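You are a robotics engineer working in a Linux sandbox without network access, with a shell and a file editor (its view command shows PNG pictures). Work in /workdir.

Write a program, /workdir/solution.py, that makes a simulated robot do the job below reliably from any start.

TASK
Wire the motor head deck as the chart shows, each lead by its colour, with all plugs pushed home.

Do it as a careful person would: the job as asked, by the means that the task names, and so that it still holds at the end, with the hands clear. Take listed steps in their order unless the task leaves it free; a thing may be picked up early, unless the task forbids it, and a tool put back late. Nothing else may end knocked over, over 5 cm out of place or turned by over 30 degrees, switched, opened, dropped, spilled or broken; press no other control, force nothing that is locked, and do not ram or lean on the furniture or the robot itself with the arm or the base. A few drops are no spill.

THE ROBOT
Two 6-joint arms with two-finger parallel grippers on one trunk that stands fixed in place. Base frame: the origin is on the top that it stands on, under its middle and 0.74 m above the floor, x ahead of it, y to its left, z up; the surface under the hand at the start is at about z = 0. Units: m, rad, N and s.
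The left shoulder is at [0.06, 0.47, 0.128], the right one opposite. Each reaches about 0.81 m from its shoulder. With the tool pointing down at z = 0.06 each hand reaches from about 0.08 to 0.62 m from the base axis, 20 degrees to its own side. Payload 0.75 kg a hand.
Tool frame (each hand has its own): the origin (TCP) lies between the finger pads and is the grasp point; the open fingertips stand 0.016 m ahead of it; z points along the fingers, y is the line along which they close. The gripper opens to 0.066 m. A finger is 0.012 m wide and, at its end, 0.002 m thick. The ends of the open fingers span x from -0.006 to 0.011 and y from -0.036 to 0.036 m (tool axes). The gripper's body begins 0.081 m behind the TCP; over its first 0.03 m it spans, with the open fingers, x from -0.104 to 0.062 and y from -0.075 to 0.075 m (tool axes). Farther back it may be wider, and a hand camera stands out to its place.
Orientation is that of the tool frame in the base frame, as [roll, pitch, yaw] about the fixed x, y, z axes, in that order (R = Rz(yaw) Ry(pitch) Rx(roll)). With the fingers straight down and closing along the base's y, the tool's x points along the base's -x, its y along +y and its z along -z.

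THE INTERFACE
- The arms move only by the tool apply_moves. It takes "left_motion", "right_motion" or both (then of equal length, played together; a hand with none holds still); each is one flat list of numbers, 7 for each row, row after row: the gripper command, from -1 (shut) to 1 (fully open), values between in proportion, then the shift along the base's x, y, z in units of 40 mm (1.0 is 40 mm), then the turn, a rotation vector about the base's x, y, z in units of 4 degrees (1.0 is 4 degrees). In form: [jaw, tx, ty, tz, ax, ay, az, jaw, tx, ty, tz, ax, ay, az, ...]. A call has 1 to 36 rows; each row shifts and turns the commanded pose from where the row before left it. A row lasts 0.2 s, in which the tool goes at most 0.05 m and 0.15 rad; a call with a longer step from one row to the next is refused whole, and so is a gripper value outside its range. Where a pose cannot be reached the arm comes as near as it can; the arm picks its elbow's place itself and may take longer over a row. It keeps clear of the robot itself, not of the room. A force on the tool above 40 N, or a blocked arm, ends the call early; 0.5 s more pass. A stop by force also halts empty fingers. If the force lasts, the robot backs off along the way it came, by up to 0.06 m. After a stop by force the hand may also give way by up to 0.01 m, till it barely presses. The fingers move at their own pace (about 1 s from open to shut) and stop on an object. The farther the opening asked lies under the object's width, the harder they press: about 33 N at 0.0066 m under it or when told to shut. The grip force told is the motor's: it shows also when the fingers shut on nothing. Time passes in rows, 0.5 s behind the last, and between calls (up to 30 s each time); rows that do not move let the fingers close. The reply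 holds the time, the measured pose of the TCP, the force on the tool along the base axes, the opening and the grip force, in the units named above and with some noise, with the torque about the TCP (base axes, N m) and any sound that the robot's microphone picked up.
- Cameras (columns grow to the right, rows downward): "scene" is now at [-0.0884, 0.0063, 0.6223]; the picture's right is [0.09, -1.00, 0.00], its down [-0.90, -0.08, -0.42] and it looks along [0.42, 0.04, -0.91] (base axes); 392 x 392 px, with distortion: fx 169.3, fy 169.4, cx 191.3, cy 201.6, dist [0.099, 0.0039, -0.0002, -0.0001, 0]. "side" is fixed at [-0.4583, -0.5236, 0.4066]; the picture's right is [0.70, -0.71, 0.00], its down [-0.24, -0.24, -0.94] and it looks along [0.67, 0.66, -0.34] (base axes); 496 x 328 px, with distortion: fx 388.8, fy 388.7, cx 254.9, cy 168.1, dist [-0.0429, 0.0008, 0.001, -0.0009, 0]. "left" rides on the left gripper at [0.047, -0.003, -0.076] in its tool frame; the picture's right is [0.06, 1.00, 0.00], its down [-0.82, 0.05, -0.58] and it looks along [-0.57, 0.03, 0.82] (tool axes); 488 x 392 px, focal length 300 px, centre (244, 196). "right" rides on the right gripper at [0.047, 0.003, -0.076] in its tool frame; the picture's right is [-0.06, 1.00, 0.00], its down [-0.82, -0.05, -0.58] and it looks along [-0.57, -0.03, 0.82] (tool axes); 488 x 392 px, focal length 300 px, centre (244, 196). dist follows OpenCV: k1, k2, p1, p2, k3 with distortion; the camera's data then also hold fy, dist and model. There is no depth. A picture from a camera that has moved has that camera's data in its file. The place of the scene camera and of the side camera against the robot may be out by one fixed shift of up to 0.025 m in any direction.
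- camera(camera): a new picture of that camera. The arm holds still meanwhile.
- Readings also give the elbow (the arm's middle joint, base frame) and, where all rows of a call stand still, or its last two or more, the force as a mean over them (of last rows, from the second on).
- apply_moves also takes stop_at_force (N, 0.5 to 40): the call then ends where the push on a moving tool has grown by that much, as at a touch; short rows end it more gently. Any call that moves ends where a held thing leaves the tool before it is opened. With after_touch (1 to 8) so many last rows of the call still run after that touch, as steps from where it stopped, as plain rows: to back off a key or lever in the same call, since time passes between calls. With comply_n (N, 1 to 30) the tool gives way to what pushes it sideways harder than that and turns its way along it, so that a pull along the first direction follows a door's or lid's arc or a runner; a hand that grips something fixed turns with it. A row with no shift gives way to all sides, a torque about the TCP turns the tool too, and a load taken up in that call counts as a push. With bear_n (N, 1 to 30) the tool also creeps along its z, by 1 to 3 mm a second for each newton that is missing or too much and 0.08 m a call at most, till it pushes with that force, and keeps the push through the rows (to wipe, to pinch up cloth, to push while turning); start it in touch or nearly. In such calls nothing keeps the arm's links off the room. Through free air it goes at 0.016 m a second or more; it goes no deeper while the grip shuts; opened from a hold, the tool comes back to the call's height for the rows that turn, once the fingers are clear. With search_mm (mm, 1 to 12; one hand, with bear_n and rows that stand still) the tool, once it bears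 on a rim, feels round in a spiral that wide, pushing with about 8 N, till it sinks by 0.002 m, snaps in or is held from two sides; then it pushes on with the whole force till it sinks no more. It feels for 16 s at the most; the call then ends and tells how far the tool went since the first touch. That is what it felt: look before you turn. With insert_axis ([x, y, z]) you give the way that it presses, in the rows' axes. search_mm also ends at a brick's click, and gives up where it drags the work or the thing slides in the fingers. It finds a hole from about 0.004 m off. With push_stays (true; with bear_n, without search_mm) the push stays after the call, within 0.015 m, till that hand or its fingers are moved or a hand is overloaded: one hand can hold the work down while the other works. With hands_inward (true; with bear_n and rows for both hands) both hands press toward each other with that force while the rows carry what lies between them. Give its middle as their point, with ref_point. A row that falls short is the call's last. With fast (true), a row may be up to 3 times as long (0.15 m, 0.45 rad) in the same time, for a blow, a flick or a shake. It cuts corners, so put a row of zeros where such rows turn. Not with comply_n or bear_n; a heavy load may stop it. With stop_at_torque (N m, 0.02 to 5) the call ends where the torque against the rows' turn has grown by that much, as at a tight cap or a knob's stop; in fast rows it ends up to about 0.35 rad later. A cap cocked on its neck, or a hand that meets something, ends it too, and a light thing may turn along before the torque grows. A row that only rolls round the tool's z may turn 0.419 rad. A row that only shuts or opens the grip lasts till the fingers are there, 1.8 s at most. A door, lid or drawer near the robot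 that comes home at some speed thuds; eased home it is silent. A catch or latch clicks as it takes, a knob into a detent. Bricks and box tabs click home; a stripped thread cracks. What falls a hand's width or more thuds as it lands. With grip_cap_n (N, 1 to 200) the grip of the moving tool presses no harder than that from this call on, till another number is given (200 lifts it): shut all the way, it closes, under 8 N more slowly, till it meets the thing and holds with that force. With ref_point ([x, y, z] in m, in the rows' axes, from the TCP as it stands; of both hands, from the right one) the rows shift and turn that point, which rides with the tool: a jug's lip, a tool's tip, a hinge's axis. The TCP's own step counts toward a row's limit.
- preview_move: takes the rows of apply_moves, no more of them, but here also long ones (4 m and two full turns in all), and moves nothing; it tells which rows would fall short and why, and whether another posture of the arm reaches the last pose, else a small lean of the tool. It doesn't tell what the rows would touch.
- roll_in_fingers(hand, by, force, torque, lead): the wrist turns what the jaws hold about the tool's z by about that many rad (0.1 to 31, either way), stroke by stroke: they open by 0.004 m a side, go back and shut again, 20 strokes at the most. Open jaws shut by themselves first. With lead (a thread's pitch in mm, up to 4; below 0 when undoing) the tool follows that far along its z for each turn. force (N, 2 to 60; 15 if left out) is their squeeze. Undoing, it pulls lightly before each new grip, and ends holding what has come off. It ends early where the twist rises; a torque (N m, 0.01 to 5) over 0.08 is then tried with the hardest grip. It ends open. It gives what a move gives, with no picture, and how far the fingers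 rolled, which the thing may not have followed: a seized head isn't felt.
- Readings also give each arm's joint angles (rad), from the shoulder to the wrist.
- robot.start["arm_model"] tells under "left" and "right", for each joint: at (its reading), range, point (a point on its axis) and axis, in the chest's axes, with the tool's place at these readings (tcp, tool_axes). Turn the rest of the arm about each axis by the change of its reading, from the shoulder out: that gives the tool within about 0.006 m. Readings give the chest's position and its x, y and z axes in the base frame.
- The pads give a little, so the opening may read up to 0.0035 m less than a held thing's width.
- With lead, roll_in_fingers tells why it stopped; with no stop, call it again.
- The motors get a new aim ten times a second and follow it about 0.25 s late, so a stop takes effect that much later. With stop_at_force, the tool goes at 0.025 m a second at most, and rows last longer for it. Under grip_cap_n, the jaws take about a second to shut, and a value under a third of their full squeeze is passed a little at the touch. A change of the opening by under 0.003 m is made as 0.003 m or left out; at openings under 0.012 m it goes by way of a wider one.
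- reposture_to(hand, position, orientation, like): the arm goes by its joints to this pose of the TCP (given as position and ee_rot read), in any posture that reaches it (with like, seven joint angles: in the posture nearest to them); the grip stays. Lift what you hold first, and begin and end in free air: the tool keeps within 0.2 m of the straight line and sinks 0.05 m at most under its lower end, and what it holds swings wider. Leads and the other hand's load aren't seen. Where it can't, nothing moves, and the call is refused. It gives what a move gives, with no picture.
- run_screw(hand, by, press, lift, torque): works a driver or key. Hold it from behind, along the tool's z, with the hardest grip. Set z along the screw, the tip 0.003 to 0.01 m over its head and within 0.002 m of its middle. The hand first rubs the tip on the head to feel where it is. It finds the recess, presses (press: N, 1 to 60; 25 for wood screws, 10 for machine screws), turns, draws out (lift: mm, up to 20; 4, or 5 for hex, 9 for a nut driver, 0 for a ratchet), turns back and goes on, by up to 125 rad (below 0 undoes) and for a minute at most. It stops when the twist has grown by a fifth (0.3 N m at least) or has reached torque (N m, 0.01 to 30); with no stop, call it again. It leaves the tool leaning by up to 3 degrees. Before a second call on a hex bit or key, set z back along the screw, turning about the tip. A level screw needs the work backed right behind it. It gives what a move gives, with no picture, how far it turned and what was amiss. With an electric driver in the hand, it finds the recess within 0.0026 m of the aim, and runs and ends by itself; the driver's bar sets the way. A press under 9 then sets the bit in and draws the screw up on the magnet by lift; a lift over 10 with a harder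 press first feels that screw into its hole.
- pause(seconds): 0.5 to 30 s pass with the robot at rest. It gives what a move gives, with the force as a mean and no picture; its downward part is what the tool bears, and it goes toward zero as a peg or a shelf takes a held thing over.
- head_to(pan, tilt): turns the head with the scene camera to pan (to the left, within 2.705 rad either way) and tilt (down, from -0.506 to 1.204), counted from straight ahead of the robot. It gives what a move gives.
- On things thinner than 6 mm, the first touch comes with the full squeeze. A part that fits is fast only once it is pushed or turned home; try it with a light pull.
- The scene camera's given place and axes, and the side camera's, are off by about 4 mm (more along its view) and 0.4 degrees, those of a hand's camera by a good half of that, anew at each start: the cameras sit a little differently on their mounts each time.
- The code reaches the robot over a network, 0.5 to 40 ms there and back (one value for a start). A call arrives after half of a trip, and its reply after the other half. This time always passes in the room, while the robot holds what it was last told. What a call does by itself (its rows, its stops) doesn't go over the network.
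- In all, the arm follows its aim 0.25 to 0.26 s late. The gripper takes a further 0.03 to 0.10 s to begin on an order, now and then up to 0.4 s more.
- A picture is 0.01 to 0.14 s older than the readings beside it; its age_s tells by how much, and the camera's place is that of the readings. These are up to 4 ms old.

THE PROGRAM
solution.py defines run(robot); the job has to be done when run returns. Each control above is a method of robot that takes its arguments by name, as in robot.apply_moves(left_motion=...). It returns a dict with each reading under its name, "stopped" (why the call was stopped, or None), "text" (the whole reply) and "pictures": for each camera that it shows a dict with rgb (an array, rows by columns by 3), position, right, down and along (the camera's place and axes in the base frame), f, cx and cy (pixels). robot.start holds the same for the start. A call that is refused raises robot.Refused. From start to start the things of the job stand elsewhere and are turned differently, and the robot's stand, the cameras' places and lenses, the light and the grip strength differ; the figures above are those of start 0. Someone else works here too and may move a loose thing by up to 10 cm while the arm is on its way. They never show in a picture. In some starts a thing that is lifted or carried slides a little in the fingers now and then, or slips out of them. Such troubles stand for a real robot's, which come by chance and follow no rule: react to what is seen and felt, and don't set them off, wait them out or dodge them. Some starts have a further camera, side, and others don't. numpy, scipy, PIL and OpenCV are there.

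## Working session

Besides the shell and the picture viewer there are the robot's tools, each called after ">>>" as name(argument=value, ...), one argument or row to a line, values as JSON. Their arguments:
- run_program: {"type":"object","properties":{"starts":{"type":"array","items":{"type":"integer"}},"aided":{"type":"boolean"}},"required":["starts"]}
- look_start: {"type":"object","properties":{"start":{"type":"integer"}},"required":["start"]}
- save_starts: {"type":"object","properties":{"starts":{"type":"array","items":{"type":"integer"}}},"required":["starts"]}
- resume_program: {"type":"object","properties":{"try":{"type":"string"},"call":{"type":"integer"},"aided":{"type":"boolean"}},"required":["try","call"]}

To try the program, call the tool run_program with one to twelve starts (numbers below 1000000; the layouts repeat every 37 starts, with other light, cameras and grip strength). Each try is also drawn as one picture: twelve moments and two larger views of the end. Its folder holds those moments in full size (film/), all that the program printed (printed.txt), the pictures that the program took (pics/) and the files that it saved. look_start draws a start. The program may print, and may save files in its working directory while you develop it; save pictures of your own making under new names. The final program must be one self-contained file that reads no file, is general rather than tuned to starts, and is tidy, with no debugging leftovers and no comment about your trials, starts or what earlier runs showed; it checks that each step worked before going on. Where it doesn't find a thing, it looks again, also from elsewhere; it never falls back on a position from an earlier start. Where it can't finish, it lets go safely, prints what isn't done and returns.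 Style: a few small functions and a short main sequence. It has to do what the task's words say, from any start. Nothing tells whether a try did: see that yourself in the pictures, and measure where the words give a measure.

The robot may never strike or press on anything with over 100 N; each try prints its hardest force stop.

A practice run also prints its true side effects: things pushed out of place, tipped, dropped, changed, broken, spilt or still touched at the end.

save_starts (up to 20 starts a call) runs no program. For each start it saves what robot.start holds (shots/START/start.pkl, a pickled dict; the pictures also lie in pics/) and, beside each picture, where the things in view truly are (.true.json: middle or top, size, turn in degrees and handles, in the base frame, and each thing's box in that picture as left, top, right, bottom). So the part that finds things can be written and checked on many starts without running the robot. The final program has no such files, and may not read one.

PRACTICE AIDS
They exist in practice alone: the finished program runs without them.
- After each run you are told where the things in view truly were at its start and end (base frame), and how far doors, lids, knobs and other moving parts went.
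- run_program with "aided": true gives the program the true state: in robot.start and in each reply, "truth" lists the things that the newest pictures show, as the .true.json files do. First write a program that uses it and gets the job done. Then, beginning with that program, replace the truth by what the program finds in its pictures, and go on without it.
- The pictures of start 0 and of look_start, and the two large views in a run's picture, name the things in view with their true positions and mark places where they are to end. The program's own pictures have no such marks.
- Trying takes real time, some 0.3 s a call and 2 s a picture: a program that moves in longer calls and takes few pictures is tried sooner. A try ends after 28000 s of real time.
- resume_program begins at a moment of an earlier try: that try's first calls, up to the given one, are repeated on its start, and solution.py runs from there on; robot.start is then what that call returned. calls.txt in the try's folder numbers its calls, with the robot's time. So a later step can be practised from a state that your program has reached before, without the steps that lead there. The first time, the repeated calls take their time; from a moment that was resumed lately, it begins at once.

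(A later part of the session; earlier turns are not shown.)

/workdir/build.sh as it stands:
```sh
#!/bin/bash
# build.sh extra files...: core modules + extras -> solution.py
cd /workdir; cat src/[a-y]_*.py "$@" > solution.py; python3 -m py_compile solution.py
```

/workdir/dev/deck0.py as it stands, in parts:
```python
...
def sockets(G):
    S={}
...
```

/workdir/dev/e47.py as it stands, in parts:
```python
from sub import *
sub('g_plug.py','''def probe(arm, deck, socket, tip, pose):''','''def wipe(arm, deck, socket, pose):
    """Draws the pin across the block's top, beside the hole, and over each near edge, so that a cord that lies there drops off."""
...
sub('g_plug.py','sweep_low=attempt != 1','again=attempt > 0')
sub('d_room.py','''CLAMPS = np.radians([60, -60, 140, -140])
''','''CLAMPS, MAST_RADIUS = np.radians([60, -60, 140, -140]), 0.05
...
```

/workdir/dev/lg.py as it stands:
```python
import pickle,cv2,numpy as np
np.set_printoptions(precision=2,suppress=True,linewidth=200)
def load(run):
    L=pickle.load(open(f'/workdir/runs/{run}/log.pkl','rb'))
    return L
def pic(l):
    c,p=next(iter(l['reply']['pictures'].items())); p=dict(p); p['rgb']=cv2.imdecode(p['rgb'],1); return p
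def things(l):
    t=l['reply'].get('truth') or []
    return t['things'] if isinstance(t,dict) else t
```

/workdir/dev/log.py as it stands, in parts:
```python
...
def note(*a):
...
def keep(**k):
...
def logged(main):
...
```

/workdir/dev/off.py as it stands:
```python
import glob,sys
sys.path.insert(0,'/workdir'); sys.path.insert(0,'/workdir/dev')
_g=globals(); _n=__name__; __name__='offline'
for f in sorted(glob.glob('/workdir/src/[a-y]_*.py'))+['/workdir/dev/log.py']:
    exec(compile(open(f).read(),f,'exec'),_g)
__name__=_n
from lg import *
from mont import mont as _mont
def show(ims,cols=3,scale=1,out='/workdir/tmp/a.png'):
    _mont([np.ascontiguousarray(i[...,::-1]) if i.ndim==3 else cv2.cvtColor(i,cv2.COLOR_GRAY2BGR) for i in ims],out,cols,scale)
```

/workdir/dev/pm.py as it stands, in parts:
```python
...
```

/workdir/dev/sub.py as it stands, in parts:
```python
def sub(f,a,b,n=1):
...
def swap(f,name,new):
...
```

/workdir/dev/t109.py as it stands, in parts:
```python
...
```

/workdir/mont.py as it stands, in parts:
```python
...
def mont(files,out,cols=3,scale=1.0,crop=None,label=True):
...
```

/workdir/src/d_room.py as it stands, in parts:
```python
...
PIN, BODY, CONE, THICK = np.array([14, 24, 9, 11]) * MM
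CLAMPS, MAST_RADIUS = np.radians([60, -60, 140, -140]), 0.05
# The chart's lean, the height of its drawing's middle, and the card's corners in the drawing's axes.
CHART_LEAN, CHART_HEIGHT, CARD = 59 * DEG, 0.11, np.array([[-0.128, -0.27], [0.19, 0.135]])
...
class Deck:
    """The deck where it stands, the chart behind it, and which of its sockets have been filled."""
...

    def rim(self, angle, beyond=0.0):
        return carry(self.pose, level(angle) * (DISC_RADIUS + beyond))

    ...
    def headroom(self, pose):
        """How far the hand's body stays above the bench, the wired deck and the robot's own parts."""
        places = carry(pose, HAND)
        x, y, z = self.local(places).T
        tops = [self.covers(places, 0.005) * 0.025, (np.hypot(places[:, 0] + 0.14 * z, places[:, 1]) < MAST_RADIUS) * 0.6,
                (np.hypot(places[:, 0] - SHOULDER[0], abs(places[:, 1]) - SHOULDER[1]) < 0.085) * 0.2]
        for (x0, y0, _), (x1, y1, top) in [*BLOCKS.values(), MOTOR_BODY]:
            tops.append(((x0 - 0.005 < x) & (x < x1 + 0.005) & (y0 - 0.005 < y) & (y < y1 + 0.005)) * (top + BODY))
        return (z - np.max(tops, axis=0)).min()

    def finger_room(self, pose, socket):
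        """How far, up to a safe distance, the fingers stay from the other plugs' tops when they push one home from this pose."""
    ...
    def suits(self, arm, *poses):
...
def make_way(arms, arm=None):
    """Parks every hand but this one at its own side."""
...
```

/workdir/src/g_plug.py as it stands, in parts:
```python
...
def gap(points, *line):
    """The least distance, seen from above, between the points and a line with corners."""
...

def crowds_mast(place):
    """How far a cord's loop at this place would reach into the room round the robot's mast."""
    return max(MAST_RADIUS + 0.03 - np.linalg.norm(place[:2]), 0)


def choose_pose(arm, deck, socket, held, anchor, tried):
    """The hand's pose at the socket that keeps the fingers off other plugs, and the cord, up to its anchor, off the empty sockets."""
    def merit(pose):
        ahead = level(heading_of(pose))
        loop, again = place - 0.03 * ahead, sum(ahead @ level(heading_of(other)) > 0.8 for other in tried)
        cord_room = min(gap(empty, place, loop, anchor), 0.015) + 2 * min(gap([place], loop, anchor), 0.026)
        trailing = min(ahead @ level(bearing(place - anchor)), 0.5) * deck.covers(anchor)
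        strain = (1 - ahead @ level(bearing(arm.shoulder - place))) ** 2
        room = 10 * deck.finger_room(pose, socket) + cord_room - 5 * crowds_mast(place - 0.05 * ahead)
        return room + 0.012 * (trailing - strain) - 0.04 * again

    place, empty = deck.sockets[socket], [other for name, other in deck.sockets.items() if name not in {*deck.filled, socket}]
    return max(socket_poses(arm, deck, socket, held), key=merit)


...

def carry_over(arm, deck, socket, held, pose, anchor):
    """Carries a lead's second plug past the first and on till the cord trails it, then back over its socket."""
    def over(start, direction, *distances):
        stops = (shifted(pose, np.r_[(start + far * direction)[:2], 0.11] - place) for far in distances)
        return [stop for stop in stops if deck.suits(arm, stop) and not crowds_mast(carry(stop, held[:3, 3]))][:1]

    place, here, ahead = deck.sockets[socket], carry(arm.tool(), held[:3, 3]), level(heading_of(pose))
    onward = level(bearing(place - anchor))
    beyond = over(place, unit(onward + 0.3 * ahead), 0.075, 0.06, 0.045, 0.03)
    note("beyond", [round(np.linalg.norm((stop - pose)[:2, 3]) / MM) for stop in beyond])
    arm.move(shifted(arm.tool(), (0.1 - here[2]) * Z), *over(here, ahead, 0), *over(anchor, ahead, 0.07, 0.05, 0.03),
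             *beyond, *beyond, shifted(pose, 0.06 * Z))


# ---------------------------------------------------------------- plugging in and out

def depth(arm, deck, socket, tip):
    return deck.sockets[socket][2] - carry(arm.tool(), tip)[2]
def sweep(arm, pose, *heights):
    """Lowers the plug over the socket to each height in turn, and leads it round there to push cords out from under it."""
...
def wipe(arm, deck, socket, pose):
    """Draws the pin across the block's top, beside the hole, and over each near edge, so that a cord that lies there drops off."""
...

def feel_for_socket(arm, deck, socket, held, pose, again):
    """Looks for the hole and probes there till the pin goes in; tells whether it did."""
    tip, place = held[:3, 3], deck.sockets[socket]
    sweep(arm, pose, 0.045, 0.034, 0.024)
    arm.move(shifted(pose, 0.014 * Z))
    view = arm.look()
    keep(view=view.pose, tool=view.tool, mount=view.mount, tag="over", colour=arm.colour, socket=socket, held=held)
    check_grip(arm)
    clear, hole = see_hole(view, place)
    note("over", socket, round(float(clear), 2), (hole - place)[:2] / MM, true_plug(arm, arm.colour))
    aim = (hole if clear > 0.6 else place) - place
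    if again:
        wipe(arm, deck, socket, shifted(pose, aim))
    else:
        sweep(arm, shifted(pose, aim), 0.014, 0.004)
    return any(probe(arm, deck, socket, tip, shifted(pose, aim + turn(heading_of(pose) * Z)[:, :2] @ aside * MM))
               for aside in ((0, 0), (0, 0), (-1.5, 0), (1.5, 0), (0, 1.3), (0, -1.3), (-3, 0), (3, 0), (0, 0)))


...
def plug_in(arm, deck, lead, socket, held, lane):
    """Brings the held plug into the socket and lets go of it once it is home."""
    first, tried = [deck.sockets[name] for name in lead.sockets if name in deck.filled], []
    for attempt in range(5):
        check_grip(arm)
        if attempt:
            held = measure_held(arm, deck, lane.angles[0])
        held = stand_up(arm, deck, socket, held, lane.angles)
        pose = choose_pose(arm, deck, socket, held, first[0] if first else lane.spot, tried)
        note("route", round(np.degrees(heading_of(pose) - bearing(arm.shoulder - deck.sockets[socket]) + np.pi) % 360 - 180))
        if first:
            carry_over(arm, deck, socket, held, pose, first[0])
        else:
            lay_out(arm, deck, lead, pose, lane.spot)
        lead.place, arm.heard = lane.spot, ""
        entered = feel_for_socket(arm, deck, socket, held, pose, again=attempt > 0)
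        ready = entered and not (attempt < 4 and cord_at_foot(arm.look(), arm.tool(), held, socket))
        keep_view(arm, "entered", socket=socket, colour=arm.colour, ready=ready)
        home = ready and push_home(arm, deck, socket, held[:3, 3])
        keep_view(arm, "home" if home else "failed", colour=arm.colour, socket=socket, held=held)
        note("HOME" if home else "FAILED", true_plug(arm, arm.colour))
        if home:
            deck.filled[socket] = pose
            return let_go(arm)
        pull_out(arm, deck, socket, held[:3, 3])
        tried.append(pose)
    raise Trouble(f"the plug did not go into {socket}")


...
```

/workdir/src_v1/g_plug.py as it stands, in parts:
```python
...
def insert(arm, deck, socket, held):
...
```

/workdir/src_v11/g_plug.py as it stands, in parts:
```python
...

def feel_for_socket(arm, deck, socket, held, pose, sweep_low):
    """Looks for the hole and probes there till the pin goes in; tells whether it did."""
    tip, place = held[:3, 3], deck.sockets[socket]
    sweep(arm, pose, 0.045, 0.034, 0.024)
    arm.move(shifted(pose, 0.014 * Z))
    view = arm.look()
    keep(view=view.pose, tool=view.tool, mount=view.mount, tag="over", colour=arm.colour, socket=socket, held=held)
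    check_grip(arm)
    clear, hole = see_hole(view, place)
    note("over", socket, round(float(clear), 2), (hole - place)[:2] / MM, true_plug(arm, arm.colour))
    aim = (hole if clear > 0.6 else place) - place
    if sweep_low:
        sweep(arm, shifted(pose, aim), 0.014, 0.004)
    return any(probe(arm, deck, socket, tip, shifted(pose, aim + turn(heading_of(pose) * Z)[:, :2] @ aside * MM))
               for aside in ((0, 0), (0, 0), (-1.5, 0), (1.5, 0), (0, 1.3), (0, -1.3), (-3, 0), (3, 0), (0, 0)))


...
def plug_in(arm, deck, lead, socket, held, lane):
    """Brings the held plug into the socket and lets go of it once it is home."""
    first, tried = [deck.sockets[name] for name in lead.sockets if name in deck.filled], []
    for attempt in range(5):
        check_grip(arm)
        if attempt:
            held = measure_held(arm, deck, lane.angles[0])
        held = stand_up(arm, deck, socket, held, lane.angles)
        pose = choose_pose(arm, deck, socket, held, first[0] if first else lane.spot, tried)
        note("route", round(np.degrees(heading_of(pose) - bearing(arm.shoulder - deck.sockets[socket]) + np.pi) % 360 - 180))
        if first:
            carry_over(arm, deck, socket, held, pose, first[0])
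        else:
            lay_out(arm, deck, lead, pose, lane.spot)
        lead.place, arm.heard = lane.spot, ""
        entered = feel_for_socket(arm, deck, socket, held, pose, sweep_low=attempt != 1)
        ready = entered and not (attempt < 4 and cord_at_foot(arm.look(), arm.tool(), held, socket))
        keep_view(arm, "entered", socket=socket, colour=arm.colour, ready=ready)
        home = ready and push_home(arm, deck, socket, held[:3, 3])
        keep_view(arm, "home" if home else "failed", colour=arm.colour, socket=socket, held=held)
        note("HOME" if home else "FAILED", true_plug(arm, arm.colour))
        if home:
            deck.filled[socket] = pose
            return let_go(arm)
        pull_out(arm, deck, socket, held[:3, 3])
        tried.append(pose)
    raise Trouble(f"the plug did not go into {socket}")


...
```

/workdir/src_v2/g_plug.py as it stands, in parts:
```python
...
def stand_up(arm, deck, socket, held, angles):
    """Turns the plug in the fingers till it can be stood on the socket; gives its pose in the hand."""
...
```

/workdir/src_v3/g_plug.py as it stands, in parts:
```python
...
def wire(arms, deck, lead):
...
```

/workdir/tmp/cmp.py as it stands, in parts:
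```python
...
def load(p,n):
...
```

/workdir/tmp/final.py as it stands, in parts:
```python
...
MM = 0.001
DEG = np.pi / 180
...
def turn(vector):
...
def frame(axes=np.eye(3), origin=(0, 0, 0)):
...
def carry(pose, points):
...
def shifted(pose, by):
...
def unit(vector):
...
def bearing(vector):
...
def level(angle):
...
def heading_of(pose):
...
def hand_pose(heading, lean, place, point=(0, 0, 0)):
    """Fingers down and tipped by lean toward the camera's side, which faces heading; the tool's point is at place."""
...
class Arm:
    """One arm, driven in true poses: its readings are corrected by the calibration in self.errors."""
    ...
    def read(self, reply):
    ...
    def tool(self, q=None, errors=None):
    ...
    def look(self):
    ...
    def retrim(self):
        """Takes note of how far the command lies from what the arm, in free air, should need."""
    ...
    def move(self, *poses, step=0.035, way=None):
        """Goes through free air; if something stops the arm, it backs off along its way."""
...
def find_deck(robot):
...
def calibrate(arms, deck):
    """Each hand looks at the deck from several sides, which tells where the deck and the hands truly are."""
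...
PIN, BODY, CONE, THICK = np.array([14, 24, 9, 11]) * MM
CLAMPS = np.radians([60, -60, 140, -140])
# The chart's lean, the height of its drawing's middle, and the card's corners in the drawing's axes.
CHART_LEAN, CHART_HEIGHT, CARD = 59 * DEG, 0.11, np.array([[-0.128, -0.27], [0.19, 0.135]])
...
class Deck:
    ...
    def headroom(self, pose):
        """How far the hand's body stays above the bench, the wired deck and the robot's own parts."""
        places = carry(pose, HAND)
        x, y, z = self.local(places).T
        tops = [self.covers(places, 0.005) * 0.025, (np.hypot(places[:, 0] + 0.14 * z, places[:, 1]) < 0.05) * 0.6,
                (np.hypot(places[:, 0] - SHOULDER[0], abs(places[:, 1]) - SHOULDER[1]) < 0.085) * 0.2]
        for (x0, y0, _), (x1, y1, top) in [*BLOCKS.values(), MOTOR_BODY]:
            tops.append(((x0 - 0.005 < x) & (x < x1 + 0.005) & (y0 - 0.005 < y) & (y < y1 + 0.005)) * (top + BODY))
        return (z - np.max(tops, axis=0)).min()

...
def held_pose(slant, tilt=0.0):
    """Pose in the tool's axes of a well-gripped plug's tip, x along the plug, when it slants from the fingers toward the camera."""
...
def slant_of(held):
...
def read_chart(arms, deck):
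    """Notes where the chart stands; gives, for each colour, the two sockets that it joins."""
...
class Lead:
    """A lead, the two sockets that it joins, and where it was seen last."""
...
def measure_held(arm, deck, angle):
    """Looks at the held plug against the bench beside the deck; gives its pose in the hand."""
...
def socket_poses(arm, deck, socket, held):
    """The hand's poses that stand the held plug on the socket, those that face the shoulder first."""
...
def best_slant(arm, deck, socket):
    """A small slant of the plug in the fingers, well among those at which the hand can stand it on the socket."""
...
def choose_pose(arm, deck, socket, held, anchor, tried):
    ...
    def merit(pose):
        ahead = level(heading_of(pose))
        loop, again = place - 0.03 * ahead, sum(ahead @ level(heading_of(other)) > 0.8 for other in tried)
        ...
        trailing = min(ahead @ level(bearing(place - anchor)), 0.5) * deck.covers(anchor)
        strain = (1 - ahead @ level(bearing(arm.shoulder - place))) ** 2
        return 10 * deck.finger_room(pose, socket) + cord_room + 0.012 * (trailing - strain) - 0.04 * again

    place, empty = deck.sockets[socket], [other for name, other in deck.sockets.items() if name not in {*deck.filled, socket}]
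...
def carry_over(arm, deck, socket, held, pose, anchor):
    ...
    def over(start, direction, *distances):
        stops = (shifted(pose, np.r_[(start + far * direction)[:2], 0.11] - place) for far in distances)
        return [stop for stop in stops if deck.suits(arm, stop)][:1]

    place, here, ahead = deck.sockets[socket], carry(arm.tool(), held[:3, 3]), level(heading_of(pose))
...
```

```bash
cd /workdir; python3 dev/pm.py 047_start34 150 260 6 0.4; cd dev; cat > e48.py <<'E'
from sub import *
import re
s=open('/workdir/src/g_plug.py').read()
s=re.sub(r'def wipe\(.*?\n\n\n','',s,flags=re.S,count=1); open('/workdir/src/g_plug.py','w').write(s)
sub('g_plug.py','def feel_for_socket(arm, deck, socket, held, pose, again):','def feel_for_socket(arm, deck, socket, held, pose, sweep_low):')
sub('g_plug.py','''    if again:
        wipe(arm, deck, socket, shifted(pose, aim))
    else:
''','''    if sweep_low:
''')
sub('g_plug.py','again=attempt > 0','sweep_low=attempt != 1')
sub('d_room.py','''    def rim(self''','''    def empty(self, but):
        return [place for name, place in self.sockets.items() if name not in {*self.filled, but}]

    def rim(self''')
sub('g_plug.py','''    place, empty = deck.sockets[socket], [other for name, other in deck.sockets.items() if name not in {*deck.filled, socket}]
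''','''    place, empty = deck.sockets[socket], deck.empty(but=socket)
''')
swap('g_plug.py','carry_over','''
def carry_over(arm, deck, socket, held, pose, anchor):
    """Carries a lead's second plug past the first and on till the cord trails it, then back, leaving the slack off empty sockets."""
    def over(start, direction, *distances):
        stops = (shifted(pose, np.r_[(start + far * direction)[:2], 0.11] - place) for far in distances)
        return [stop for stop in stops if deck.suits(arm, stop) and not crowds_mast(carry(stop, held[:3, 3]))][:1]

    place, here, ahead = deck.sockets[socket], carry(arm.tool(), held[:3, 3]), level(heading_of(pose))
    onward, middle = level(bearing(place - anchor)), (place + anchor) / 2
    aside = unit(ahead - (ahead @ onward) * onward)
    this_side, other_side = (gap(deck.empty(but=socket), middle + 0.05 * way, middle + 0.07 * way) for way in (aside, -aside))
    swings = 0.3 * ahead, -0.55 * aside if this_side < min(other_side, 0.045) and SWING[0] else 0.3 * ahead
    beyond = [stop for swing in swings for stop in over(place, unit(onward + swing), 0.075, 0.06, 0.045, 0.03)]
    note("beyond", round(this_side / MM), round(other_side / MM), [((stop - pose)[:2, 3] / MM).round() for stop in beyond])
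    arm.move(shifted(arm.tool(), (0.1 - here[2]) * Z), *over(here, ahead, 0), *over(anchor, ahead, 0.07, 0.05, 0.03),
             *beyond, shifted(pose, 0.06 * Z))
''')
E
python3 e48.py; cat > f11.py <<'E'

SWING=[1]
WIRING={'brown':('MAINS L','SWITCH IN'),'black':('SWITCH OUT','BOARD L'),'blue':('MAINS N','BOARD N'),'green':('MAINS E','MOTOR E'),'red':('BOARD A','MOTOR A'),'white':('BOARD B','MOTOR B')}
def plug_in(arm, deck, lead, socket, held, lane):
    anchor=deck.sockets['BOARD A']
    for k,sw in enumerate((1,0,1,0,1)):
        SWING[0]=sw
        if k: held = measure_held(arm, deck, lane.angles[0])
        held = stand_up(arm, deck, socket, held, lane.angles)
        pose = choose_pose(arm, deck, socket, held, anchor, [])
        carry_over(arm, deck, socket, held, pose, anchor)
        sweep(arm, pose, 0.045, 0.034, 0.024); arm.move(shifted(pose, 0.005*Z)); arm.look(); arm.robot.camera(camera='scene'); note('TRIAL',sw)
        arm.move(shifted(pose, 0.035*Z))
    raise KeyError
def main(robot):
    robot.start=dict(robot.start); P={}
    for h in ('left','right'):
        r=robot.camera(camera=h); P.update(r['pictures']); robot.start.update(r)
    robot.start['pictures']=P
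    arms=[Arm(robot,'left',1),Arm(robot,'right',-1)]
    for a in arms: a.command=a.lead(a.q); a.retrim()
    make_way(arms)
    deck=Deck(calibrate(arms[1:],find_deck(robot))); keep(deck=deck.pose,errors=[a.errors for a in arms])
    read_chart(arms[1:],deck)
    deck.filled={n:hand_pose(2,0,X) for n in ('SWITCH OUT','BOARD L','BOARD A')}
    lead=Lead('red',WIRING['red'],deck); lead.place=deck.middle+[0.0,-0.23,0]
    wire(arms,deck,lead)
run=logged(main)
E
cd ..; ./build.sh dev/log.py dev/f11.py
```

```text
154 230.1 181_right [0.1124, -0.0155, 0.1096]; 162 240.2 189_right [0.2582, -0.1589, 0.2818]; 164 242.1 191_right [0.2711, -0.2805, 0.2811]; 168 244.1 196_right [0.2785, -0.2692, 0.1747]; 180 257.9 209_right [0.3262, -0.0822, 0.1451]; 182 258.9 211_right [0.3503, -0.0977, 0.1515]; 189 278.6 219_right [0.2204, -0.0357, 0.1254]; 213 301.9 244_right [0.2193, -0.0351, 0.1059]; 224 314.2 256_right [0.2586, -0.1598, 0.2847]; 228 317.6 260_right [0.3184, -0.2232, 0.1774]; 240 333.3 273_right [0.322, -0.0825, 0.1451]; 242 334.3 275_right [0.3496, -0.0959, 0.1511]; 247 351.9 281_right [0.2291, 0.0857, 0.1373]; 254 362.2 288_right [0.2274, 0.0835, 0.1121]; 
```

>>> resume_program(
  try="runs/047_start34",
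  call=223,
)

```text
start 34: the program ran to its end; ended at 520 s after 118 calls; force stops 0; side effects: none; picture: runs/050_start34/film.png
truly, at the start (base frame, m): brown lead middle [0.19, 0.209, 0.003]; brown bullet plug middle [0.104, 0.246, 0.006], turned -115.0 degrees; brown bullet plug middle [0.108, 0.207, 0.006], turned -115.0 degrees; black lead middle [0.205, -0.17, 0.002]; black bullet plug middle [0.135, -0.1, 0.006], turned -126.0 degrees; black bullet plug middle [0.131, -0.139, 0.006], turned -126.0 degrees; blue lead middle [0.288, 0.246, 0.002]; blue bullet plug middle [0.183, 0.277, 0.006], turned -98.0 degrees; blue bullet plug middle [0.198, 0.241, 0.006], turned -98.0 degrees; green lead middle [0.355, 0.486, 0.002]; green bullet plug middle [0.305, 0.424, 0.006], turned -53.0 degrees; red lead middle [0.36, -0.278, 0.002]; red bullet plug middle [0.261, -0.232, 0.006], turned -107.0 degrees; red bullet plug middle [0.27, -0.27, 0.006], turned -107.0 degrees; white lead middle [0.265, -0.411, 0.002]; white bullet plug middle [0.185, -0.337, 0.006], turned -125.0 degrees
truly, at the end (base frame, m): brown lead middle [0.19, 0.209, 0.003]; brown bullet plug middle [0.104, 0.246, 0.006], turned -115.0 degrees; brown bullet plug middle [0.108, 0.207, 0.006], turned -115.0 degrees; black lead middle [0.228, 0.053, 0.065]; black bullet plug middle [0.257, -0.005, 0.05], turned 47.0 degrees; black bullet plug middle [0.188, 0.033, 0.054], turned 37.0 degrees; blue lead middle [0.288, 0.246, 0.002]; blue bullet plug middle [0.183, 0.277, 0.006], turned -98.0 degrees; blue bullet plug middle [0.198, 0.241, 0.006], turned -98.0 degrees; green lead middle [0.355, 0.486, 0.002]; green bullet plug middle [0.268, 0.439, 0.006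], turned -53.0 degrees; green bullet plug middle [0.305, 0.424, 0.006], turned -53.0 degrees; red lead middle [0.37, -0.067, 0.074]; red bullet plug middle [0.325, -0.157, 0.007], turned 110.0 degrees; red bullet plug middle [0.304, -0.005, 0.05], turned -67.0 degrees; white lead middle [0.265, -0.411, 0.002]
Traceback (most recent call last):
  File "solution.py", line 1403, in run
    main(Logged(robot))
    ~~~~^^^^^^^^^^^^^^^
  File "solution.py", line 1455, in main
    wire(arms,deck,lead)
    ~~~~^^^^^^^^^^^^^^^^
  File "solution.py", line 1310, in wire
    connect(arms, deck, lead)
    ~~~~~~~^^^^^^^^^^^^^^^^^^
  File "solution.py", line 1286, in connect
    plug_in(arm, deck, lead, far if begun else near, take(arm, deck, lead, plug), lane)
    ~~~~~~~^^^^^^^^^^^^^^^^^^^^^^^^^^^^^^^^^^^^^^^^^^^^^^^^^^^^^^^^^^^^^^^^^^^^^^^^^^^^
  File "solution.py", line 1442, in plug_in
    raise KeyError
KeyError
wall 303 cpu 8
```

```bash
cd /workdir; grep "beyond\|TRIAL\|TROUBLE\|!" runs/050_start34/notes.txt | cut -c1-200; cat > dev/tr.py <<'E'
import glob,cv2,sys,json
sys.path.insert(0,'/workdir')
from mont import mont
ims=[];b=[]
for run in sys.argv[1:]:
  F=sorted(glob.glob(f'/workdir/runs/{run}/pics/*.png'),key=lambda f:int(f.split('/')[-1].split('_')[0]))
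  S=[i for i,f in enumerate(F) if 'scene' in f and i>12]
  ims+=[cv2.resize(cv2.imread(F[i-1]),(392,392)) for i in S]+[cv2.resize(cv2.imread(F[i])[130:250,125:245],(392,392),interpolation=cv2.INTER_CUBIC) for i in S]
mont(ims,'/workdir/tmp/a.png',len(S),1)
E
python3 dev/tr.py 050_start34
```

```text
 386.1 #62 beyond 30 52 []
 404.8 #68 TRIAL 1
 412.8 #73 beyond 30 52 []
 431.9 #79 TRIAL 0
 439.8 #84 beyond 30 52 []
 459.6 #91 TRIAL 1
 466.6 #96 beyond 30 52 []
 485.5 #102 TRIAL 0
 493.4 #107 beyond 30 52 []
 513.1 #114 TRIAL 1
```

View /workdir/tmp/a.png

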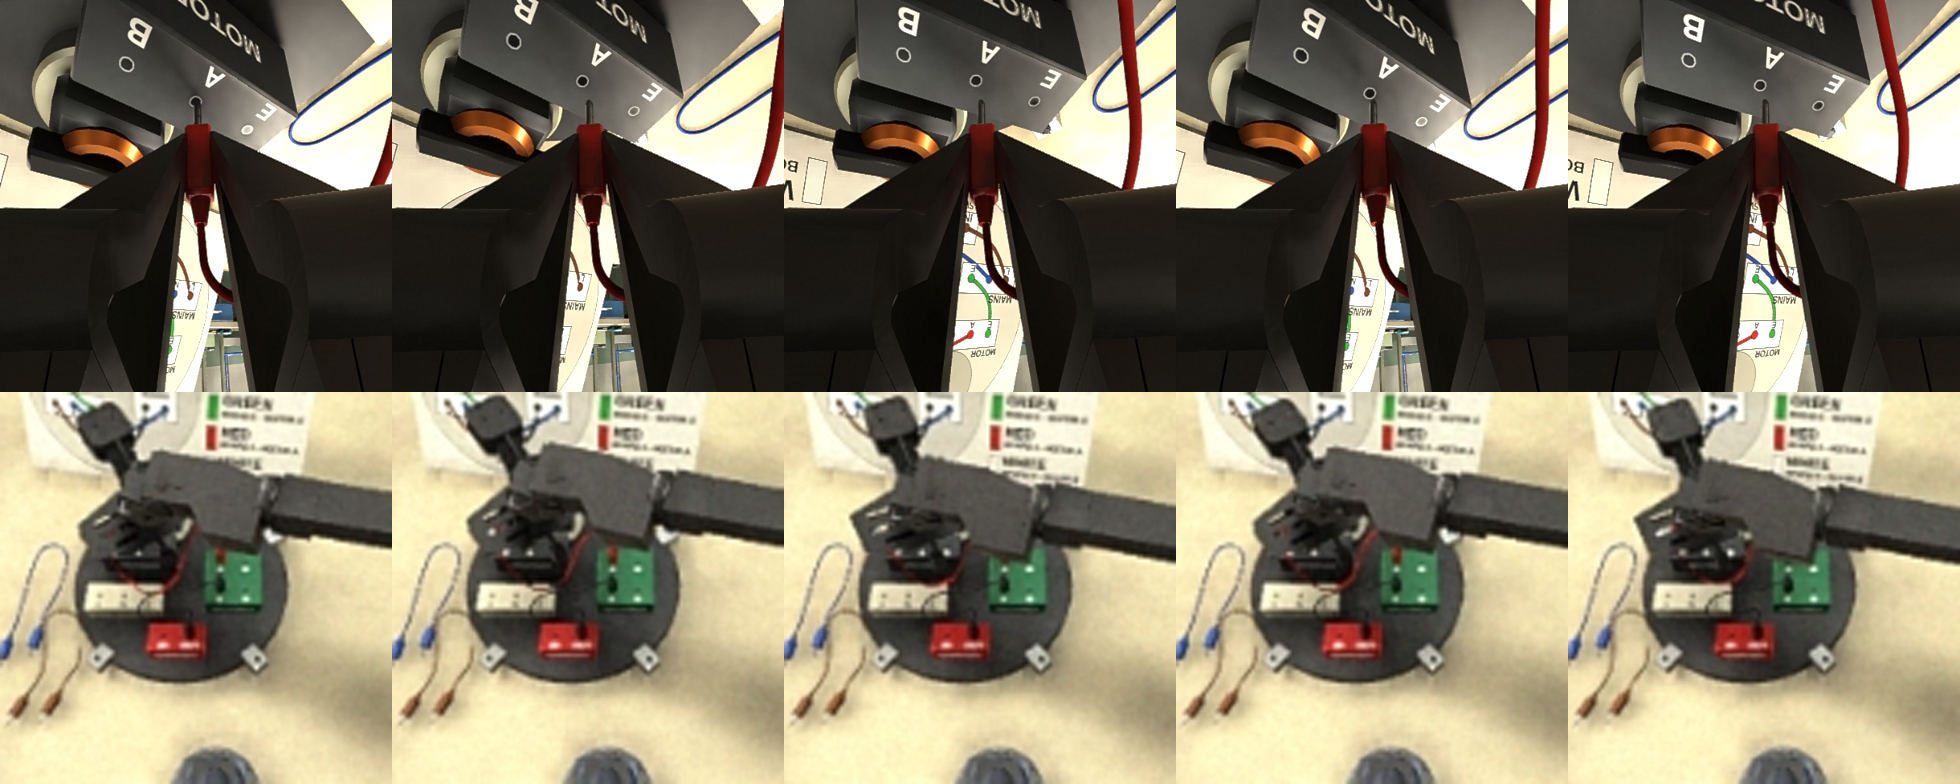

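```bash
cd /workdir; for r in runs/04[34]_*; do echo -n "$r: "; awk '/=====/{c=$4" "$5" "$6} /beyond/{$1="";$2="";$3=""; printf "%s%s; ", c, $0}' $r/notes.txt; echo; done; cd dev; cat > t111.py <<'E'
from off import *
L=load('050_start34'); c=[l for l in L if 'deck' in l][0]; deck=Deck(c['deck'])
class R: pass
r=R(); r.start=pickle.load(open('/workdir/shots/0/start.pkl','rb')); arm=Arm(r,'right',-1)
deck.chart=frame(turn(-CHART_LEAN*Y),deck.middle+[0.26,0.05,CHART_HEIGHT]); deck.filled={n:0 for n in ('SWITCH OUT','BOARD L','BOARD A')}
print(best_slant(arm,deck,'MOTOR A')/DEG)
for sl in (30,38,46):
  held=held_pose(sl*DEG); print(sl,[round(heading_of(p)/DEG) for p in socket_poses(arm,deck,'MOTOR A',held)])
  place=deck.sockets['MOTOR A']
  for h in (-164,-150,-135,-120):
    print(h,[[int(deck.suits(arm,hand_pose(h*DEG,-s*DEG,np.r_[place[:2]+[dx,d],0.11],held[:3,3]))) for d in (0.03,0.05,0.075)] for s in (sl,sl+20) for dx in (0,0.035)])
E
python3 t111.py
```

```text
runs/043_start37: black SWITCH OUT   []; red MOTOR A   []; white MOTOR B   []; blue BOARD N   [45]; brown SWITCH IN   [30]; green MAINS E   [75]; 
runs/043_start39: black SWITCH OUT   [75]; white MOTOR B   []; red MOTOR A   []; red MOTOR A   []; brown SWITCH IN   [75]; blue BOARD N   []; green MAINS E   [75]; blue BOARD N   []; 
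runs/043_start40: black SWITCH OUT   [75]; red MOTOR A   [75]; white MOTOR B   [75]; brown SWITCH IN   [75]; blue BOARD N   []; green MAINS E   [75]; blue BOARD N   []; 
runs/043_start43: black SWITCH OUT   [75]; red MOTOR A   []; white MOTOR B   []; brown SWITCH IN   [75]; blue BOARD N   []; green MAINS E   [75]; 
runs/043_start44: black SWITCH OUT   [75]; red MOTOR A   []; white MOTOR B   []; brown SWITCH IN   [75]; blue BOARD N   []; green MAINS E   [75]; 
runs/043_start46: black SWITCH OUT   []; red MOTOR A   []; white MOTOR B   [60]; brown SWITCH IN   []; blue BOARD N   []; green MAINS E   [60]; 
runs/043_start49: black SWITCH OUT   [60]; red MOTOR A   [60]; white MOTOR B   [75]; brown SWITCH IN   [75]; blue BOARD N   []; green MAINS E   [75]; 
runs/043_start53: black SWITCH OUT   [75]; red MOTOR A   []; white MOTOR B   [30]; brown SWITCH IN   [75]; blue BOARD N   [60]; green MAINS E   [75]; 
runs/043_start87: black SWITCH OUT   [60]; red MOTOR A   [60]; white MOTOR B   [75]; blue BOARD N   []; brown SWITCH IN   [75]; green MAINS E   [75]; 
runs/043_start92: black SWITCH OUT   [75]; red MOTOR A   [60]; white MOTOR B   [75]; brown SWITCH IN   [75]; blue BOARD N   []; green MAINS E   [75]; 
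runs/044_start39: black SWITCH OUT   [75]; white MOTOR B   []; red MOTOR A   []; brown SWITCH IN   [75]; blue BOARD N   []; green MAINS E   [75]; 
runs/044_start40: black SWITCH OUT   [75]; red MOTOR A   [75]; white MOTOR B   [75]; brown SWITCH IN   [75]; blue BOARD N   []; green MAINS E   [75]; 
runs/044_start43: white MOTOR B   []; red MOTOR A   []; black SWITCH OUT   [75]; brown SWITCH IN   [75]; blue BOARD N   []; green MAINS E   [75]; 
runs/044_start46: black SWITCH OUT   []; red MOTOR A   []; white MOTOR B   [60]; brown SWITCH IN   []; blue BOARD N   []; green MAINS E   [60]; 
36.0
30 [-114, -124, -104, -134, -94, -144, -84]
-164 [[0, 0, 0], [0, 0, 0], [1, 0, 0], [0, 0, 0]]
-150 [[0, 0, 0], [0, 0, 0], [1, 1, 0], [1, 1, 0]]
-135 [[0, 0, 0], [0, 0, 0], [1, 1, 1], [1, 1, 1]]
-120 [[1, 0, 0], [0, 0, 0], [1, 1, 1], [1, 1, 1]]
38 [-114, -124, -134, -144, -154, -164]
-164 [[0, 0, 0], [0, 0, 0], [1, 0, 0], [1, 0, 0]]
-150 [[1, 0, 0], [0, 0, 0], [1, 1, 1], [1, 1, 1]]
-135 [[1, 1, 0], [1, 0, 0], [1, 1, 1], [1, 1, 1]]
-120 [[1, 1, 0], [1, 1, 0], [0, 0, 0], [0, 0, 0]]
46 [-124, -134, -144, -154, -164]
-164 [[0, 0, 0], [0, 0, 0], [1, 1, 0], [1, 1, 0]]
-150 [[1, 1, 0], [1, 0, 0], [1, 1, 1], [1, 1, 1]]
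-135 [[1, 1, 1], [1, 1, 0], [1, 1, 1], [1, 1, 1]]
-120 [[1, 1, 1], [1, 1, 1], [0, 0, 0], [0, 0, 0]]
```

```bash
cd /workdir/dev; cat > f12.py <<'E'
def carry_over(arm, deck, socket, held, pose, anchor):
    def over(start, direction, *distances, eased=False):
        bases = [pose]
        if eased:
            toward = np.clip((bearing(arm.shoulder - place) - heading_of(pose) + np.pi) % (2 * np.pi) - np.pi, -20 * DEG, 20 * DEG)
            bases += [hand_pose(heading_of(pose) + toward, -slant_of(held) - more * DEG, place, held[:3, 3]) for more in (0, 10, 20)]
        stops = (shifted(base, np.r_[(start + far * direction)[:2], 0.11] - place) for far in distances for base in bases)
        return [stop for stop in stops if deck.suits(arm, stop) and not crowds_mast(carry(stop, held[:3, 3]))][:1]

    place, here, ahead = deck.sockets[socket], carry(arm.tool(), held[:3, 3]), level(heading_of(pose))
    onward, middle = level(bearing(place - anchor)), (place + anchor) / 2
    aside = unit(ahead - (ahead @ onward) * onward); D=(0.075, 0.06, 0.045, 0.03); v=SWING[0]
    past=over(anchor, ahead, 0.07, 0.05, 0.03)
    if v==1: way=past+over(place,unit(onward+0.3*ahead),*D,eased=True)+over(place,unit(onward-0.55*aside),*D,eased=True)
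    if v==2: way=past+over(place,unit(onward+0.3*ahead),*D,eased=True)*2
    if v==3: way=over(anchor,-aside,0.06,0.04,0.02,eased=True)+over(place,unit(onward-0.55*aside),*D,eased=True)*2
    note("beyond", v, [((carry(stop,held[:3,3]) - place)[:2] / MM).round() for stop in way])
    arm.move(shifted(arm.tool(), (0.1 - here[2]) * Z), *over(here, ahead, 0), *way, shifted(pose, 0.06 * Z))
E
sed -i 's/enumerate((1,0,1,0,1))/enumerate((1,3,2,1,3))/' f11.py; cd ..; ./build.sh dev/log.py dev/f12.py dev/f11.py
```

```text
(no output)
```

>>> resume_program(
  try="runs/047_start34",
  call=223,
)

```text
start 34: the program ran to its end; ended at 524 s after 119 calls; force stops 0; side effects: none; picture: runs/051_start34/film.png
truly, at the start (base frame, m): brown lead middle [0.19, 0.209, 0.003]; brown bullet plug middle [0.104, 0.246, 0.006], turned -115.0 degrees; brown bullet plug middle [0.108, 0.207, 0.006], turned -115.0 degrees; black lead middle [0.205, -0.17, 0.002]; black bullet plug middle [0.135, -0.1, 0.006], turned -126.0 degrees; black bullet plug middle [0.131, -0.139, 0.006], turned -126.0 degrees; blue lead middle [0.288, 0.246, 0.002]; blue bullet plug middle [0.183, 0.277, 0.006], turned -98.0 degrees; blue bullet plug middle [0.198, 0.241, 0.006], turned -98.0 degrees; green lead middle [0.355, 0.486, 0.002]; green bullet plug middle [0.305, 0.424, 0.006], turned -53.0 degrees; red lead middle [0.36, -0.278, 0.002]; red bullet plug middle [0.261, -0.232, 0.006], turned -107.0 degrees; red bullet plug middle [0.27, -0.27, 0.006], turned -107.0 degrees; white lead middle [0.265, -0.411, 0.002]; white bullet plug middle [0.185, -0.337, 0.006], turned -125.0 degrees
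truly, at the end (base frame, m): brown lead middle [0.19, 0.209, 0.003]; brown bullet plug middle [0.104, 0.246, 0.006], turned -115.0 degrees; brown bullet plug middle [0.108, 0.207, 0.006], turned -115.0 degrees; black lead middle [0.228, 0.053, 0.065]; black bullet plug middle [0.257, -0.005, 0.05], turned 47.0 degrees; black bullet plug middle [0.188, 0.033, 0.054], turned 37.0 degrees; blue lead middle [0.288, 0.246, 0.002]; blue bullet plug middle [0.183, 0.277, 0.006], turned -98.0 degrees; blue bullet plug middle [0.198, 0.241, 0.006], turned -98.0 degrees; green lead middle [0.355, 0.486, 0.002]; green bullet plug middle [0.268, 0.439, 0.006], turned -53.0 degrees; green bullet plug middle [0.305, 0.424, 0.006], turned -53.0 degrees; red lead middle [0.348, -0.082, 0.086]; red bullet plug middle [0.326, -0.16, 0.007], turned 111.0 degrees; red bullet plug middle [0.304, -0.005, 0.05], turned -67.0 degrees; white lead middle [0.265, -0.411, 0.002]
Traceback (most recent call last):
  File "solution.py", line 1403, in run
    main(Logged(robot))
    ~~~~^^^^^^^^^^^^^^^
  File "solution.py", line 1473, in main
    wire(arms,deck,lead)
    ~~~~^^^^^^^^^^^^^^^^
  File "solution.py", line 1310, in wire
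    connect(arms, deck, lead)
    ~~~~~~~^^^^^^^^^^^^^^^^^^
  File "solution.py", line 1286, in connect
    plug_in(arm, deck, lead, far if begun else near, take(arm, deck, lead, plug), lane)
    ~~~~~~~^^^^^^^^^^^^^^^^^^^^^^^^^^^^^^^^^^^^^^^^^^^^^^^^^^^^^^^^^^^^^^^^^^^^^^^^^^^^
  File "solution.py", line 1460, in plug_in
    raise KeyError
KeyError
wall 562 cpu 8
```

```bash
cd /workdir; grep "beyond\|TRIAL\|TROUBLE\|!" runs/051_start34/notes.txt | cut -c1-200; python3 dev/tr.py 051_start34
```

```text
 384.4 #60 beyond 1 [array([ -78., -142.]), array([-12.,  74.]), array([45., 60.])]
 406.1 #67 TRIAL 1
 413.2 #72 beyond 3 [array([  44., -119.]), array([45., 60.]), array([45., 60.])]
 433.4 #79 TRIAL 3
 440.3 #84 beyond 2 [array([ -78., -142.]), array([-12.,  74.]), array([-12.,  74.])]
 461.2 #91 TRIAL 2
 468.2 #96 beyond 1 [array([ -78., -142.]), array([-12.,  74.]), array([45., 60.])]
 489.8 #103 TRIAL 1
 496.8 #108 beyond 3 [array([  44., -119.]), array([45., 60.]), array([45., 60.])]
 517.2 #115 TRIAL 3
```

View /workdir/tmp/a.png

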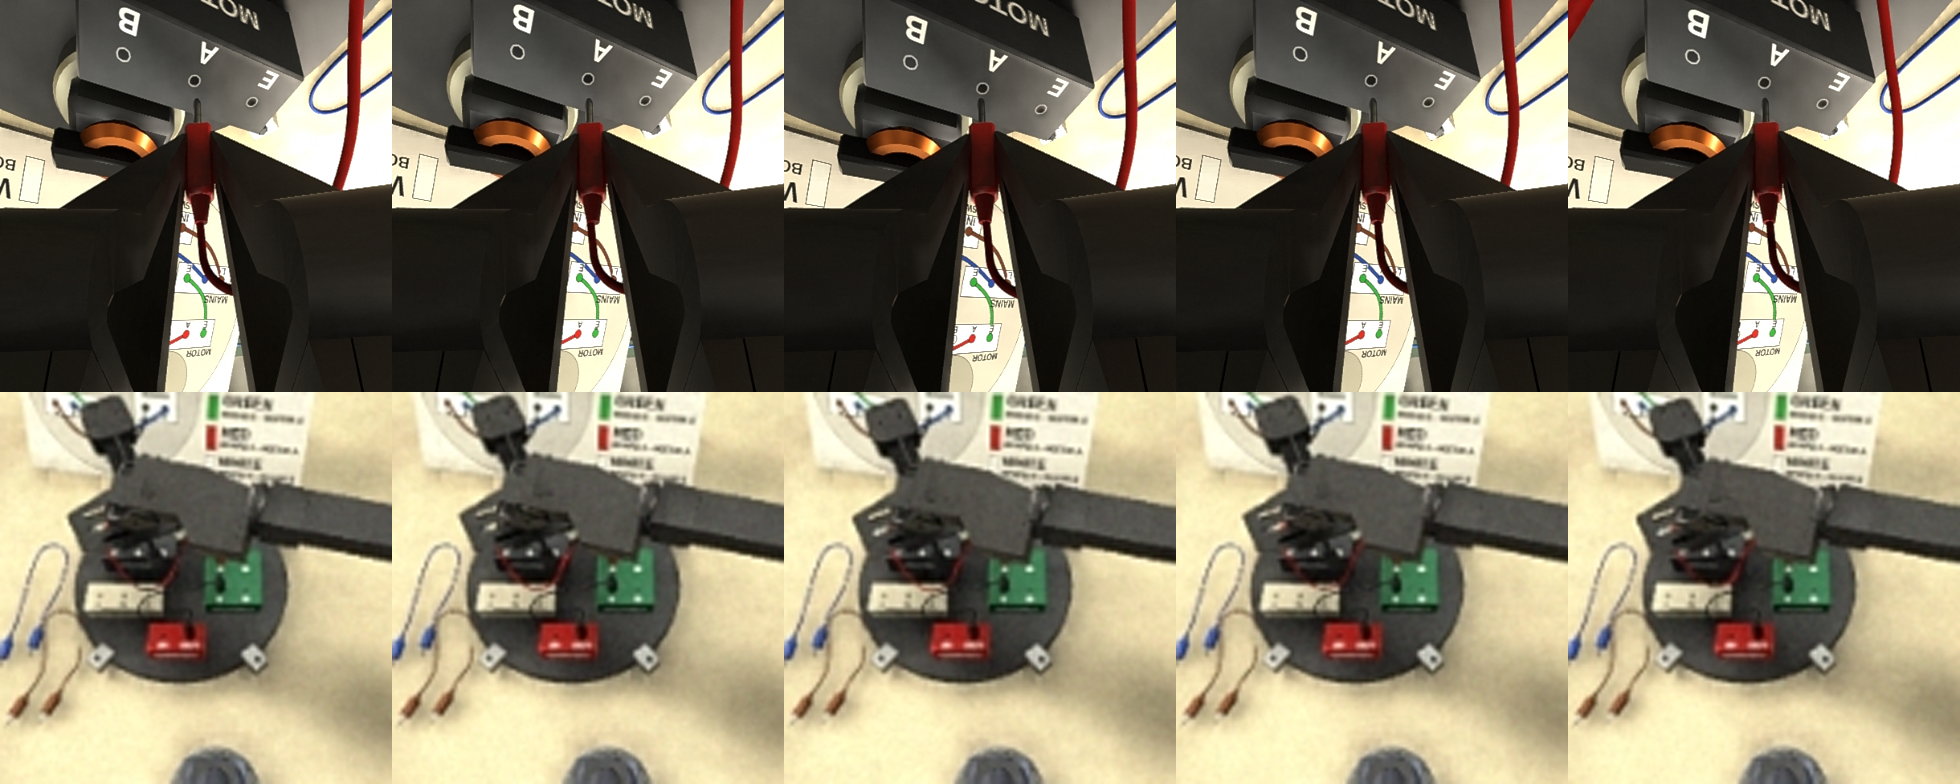

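```bash
cd /workdir; cp src_v11/*.py src/; cd dev; cat > e49.py <<'E'
from sub import *
sub('d_room.py','''CLAMPS = np.radians([60, -60, 140, -140])
''','''CLAMPS, MAST_RADIUS = np.radians([60, -60, 140, -140]), 0.05
''')
sub('d_room.py','places[:, 1]) < 0.05) * 0.6,','places[:, 1]) < MAST_RADIUS) * 0.6,')
sub('g_plug.py','''def choose_pose(''','''def crowds_mast(place):
    """How far a cord's loop at this place would reach into the room round the robot's mast."""
    return max(MAST_RADIUS + 0.03 - np.linalg.norm(place[:2]), 0)


def choose_pose(''')
sub('g_plug.py','''        return 10 * deck.finger_room(pose, socket) + cord_room + 0.012 * (trailing - strain) - 0.04 * again
''','''        room = 10 * deck.finger_room(pose, socket) + cord_room - 5 * crowds_mast(place - 0.05 * ahead)
        return room + 0.012 * (trailing - strain) - 0.04 * again
''')
sub('g_plug.py','''        return [stop for stop in stops if deck.suits(arm, stop)][:1]
''','''        return [stop for stop in stops if deck.suits(arm, stop) and not crowds_mast(carry(stop, held[:3, 3]))][:1]
''')
E
python3 e49.py; python3 t109.py | head -3; cd ..; python3 strip.py tmp/final.py && cp tmp/final.py solution.py && cp -r src src_v12; python3 -m py_compile solution.py; awk 'length>140' solution.py | wc -l; grep -c "note(\|keep(\|keep_\|# dev\|true_\|SWING\|pickle" solution.py; diff solution.py runs/047_start33/solution.py
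```

```text
4 SWITCH OUT [-124, -124, -74, -124, -4] of [-124, -114, -74, -64, -54, -44, -34, -24, -14, -4]
4 SWITCH IN [43, 43, 43, 3, 43] of [3, 13, 23, 33, 43, 53, 63]
15 SWITCH OUT [-74, -74, -74, -74, -74] of [-74, -64, -54, -44, -34, -24, -14, -4]
0
0
498c498
< CLAMPS, MAST_RADIUS = np.radians([60, -60, 140, -140]), 0.05
---
> CLAMPS = np.radians([60, -60, 140, -140])
531c531
<         tops = [self.covers(places, 0.005) * 0.025, (np.hypot(places[:, 0] + 0.14 * z, places[:, 1]) < MAST_RADIUS) * 0.6,
---
>         tops = [self.covers(places, 0.005) * 0.025, (np.hypot(places[:, 0] + 0.14 * z, places[:, 1]) < 0.05) * 0.6,
1031,1035d1030
< def crowds_mast(place):
<     """How far a cord's loop at this place would reach into the room round the robot's mast."""
<     return max(MAST_RADIUS + 0.03 - np.linalg.norm(place[:2]), 0)
< 
< 
1044,1045c1039
<         room = 10 * deck.finger_room(pose, socket) + cord_room - 5 * crowds_mast(place - 0.05 * ahead)
<         return room + 0.012 * (trailing - strain) - 0.04 * again
---
>         return 10 * deck.finger_room(pose, socket) + cord_room + 0.012 * (trailing - strain) - 0.04 * again
1077c1071
<         return [stop for stop in stops if deck.suits(arm, stop) and not crowds_mast(carry(stop, held[:3, 3]))][:1]
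---
>         return [stop for stop in stops if deck.suits(arm, stop)][:1]
```

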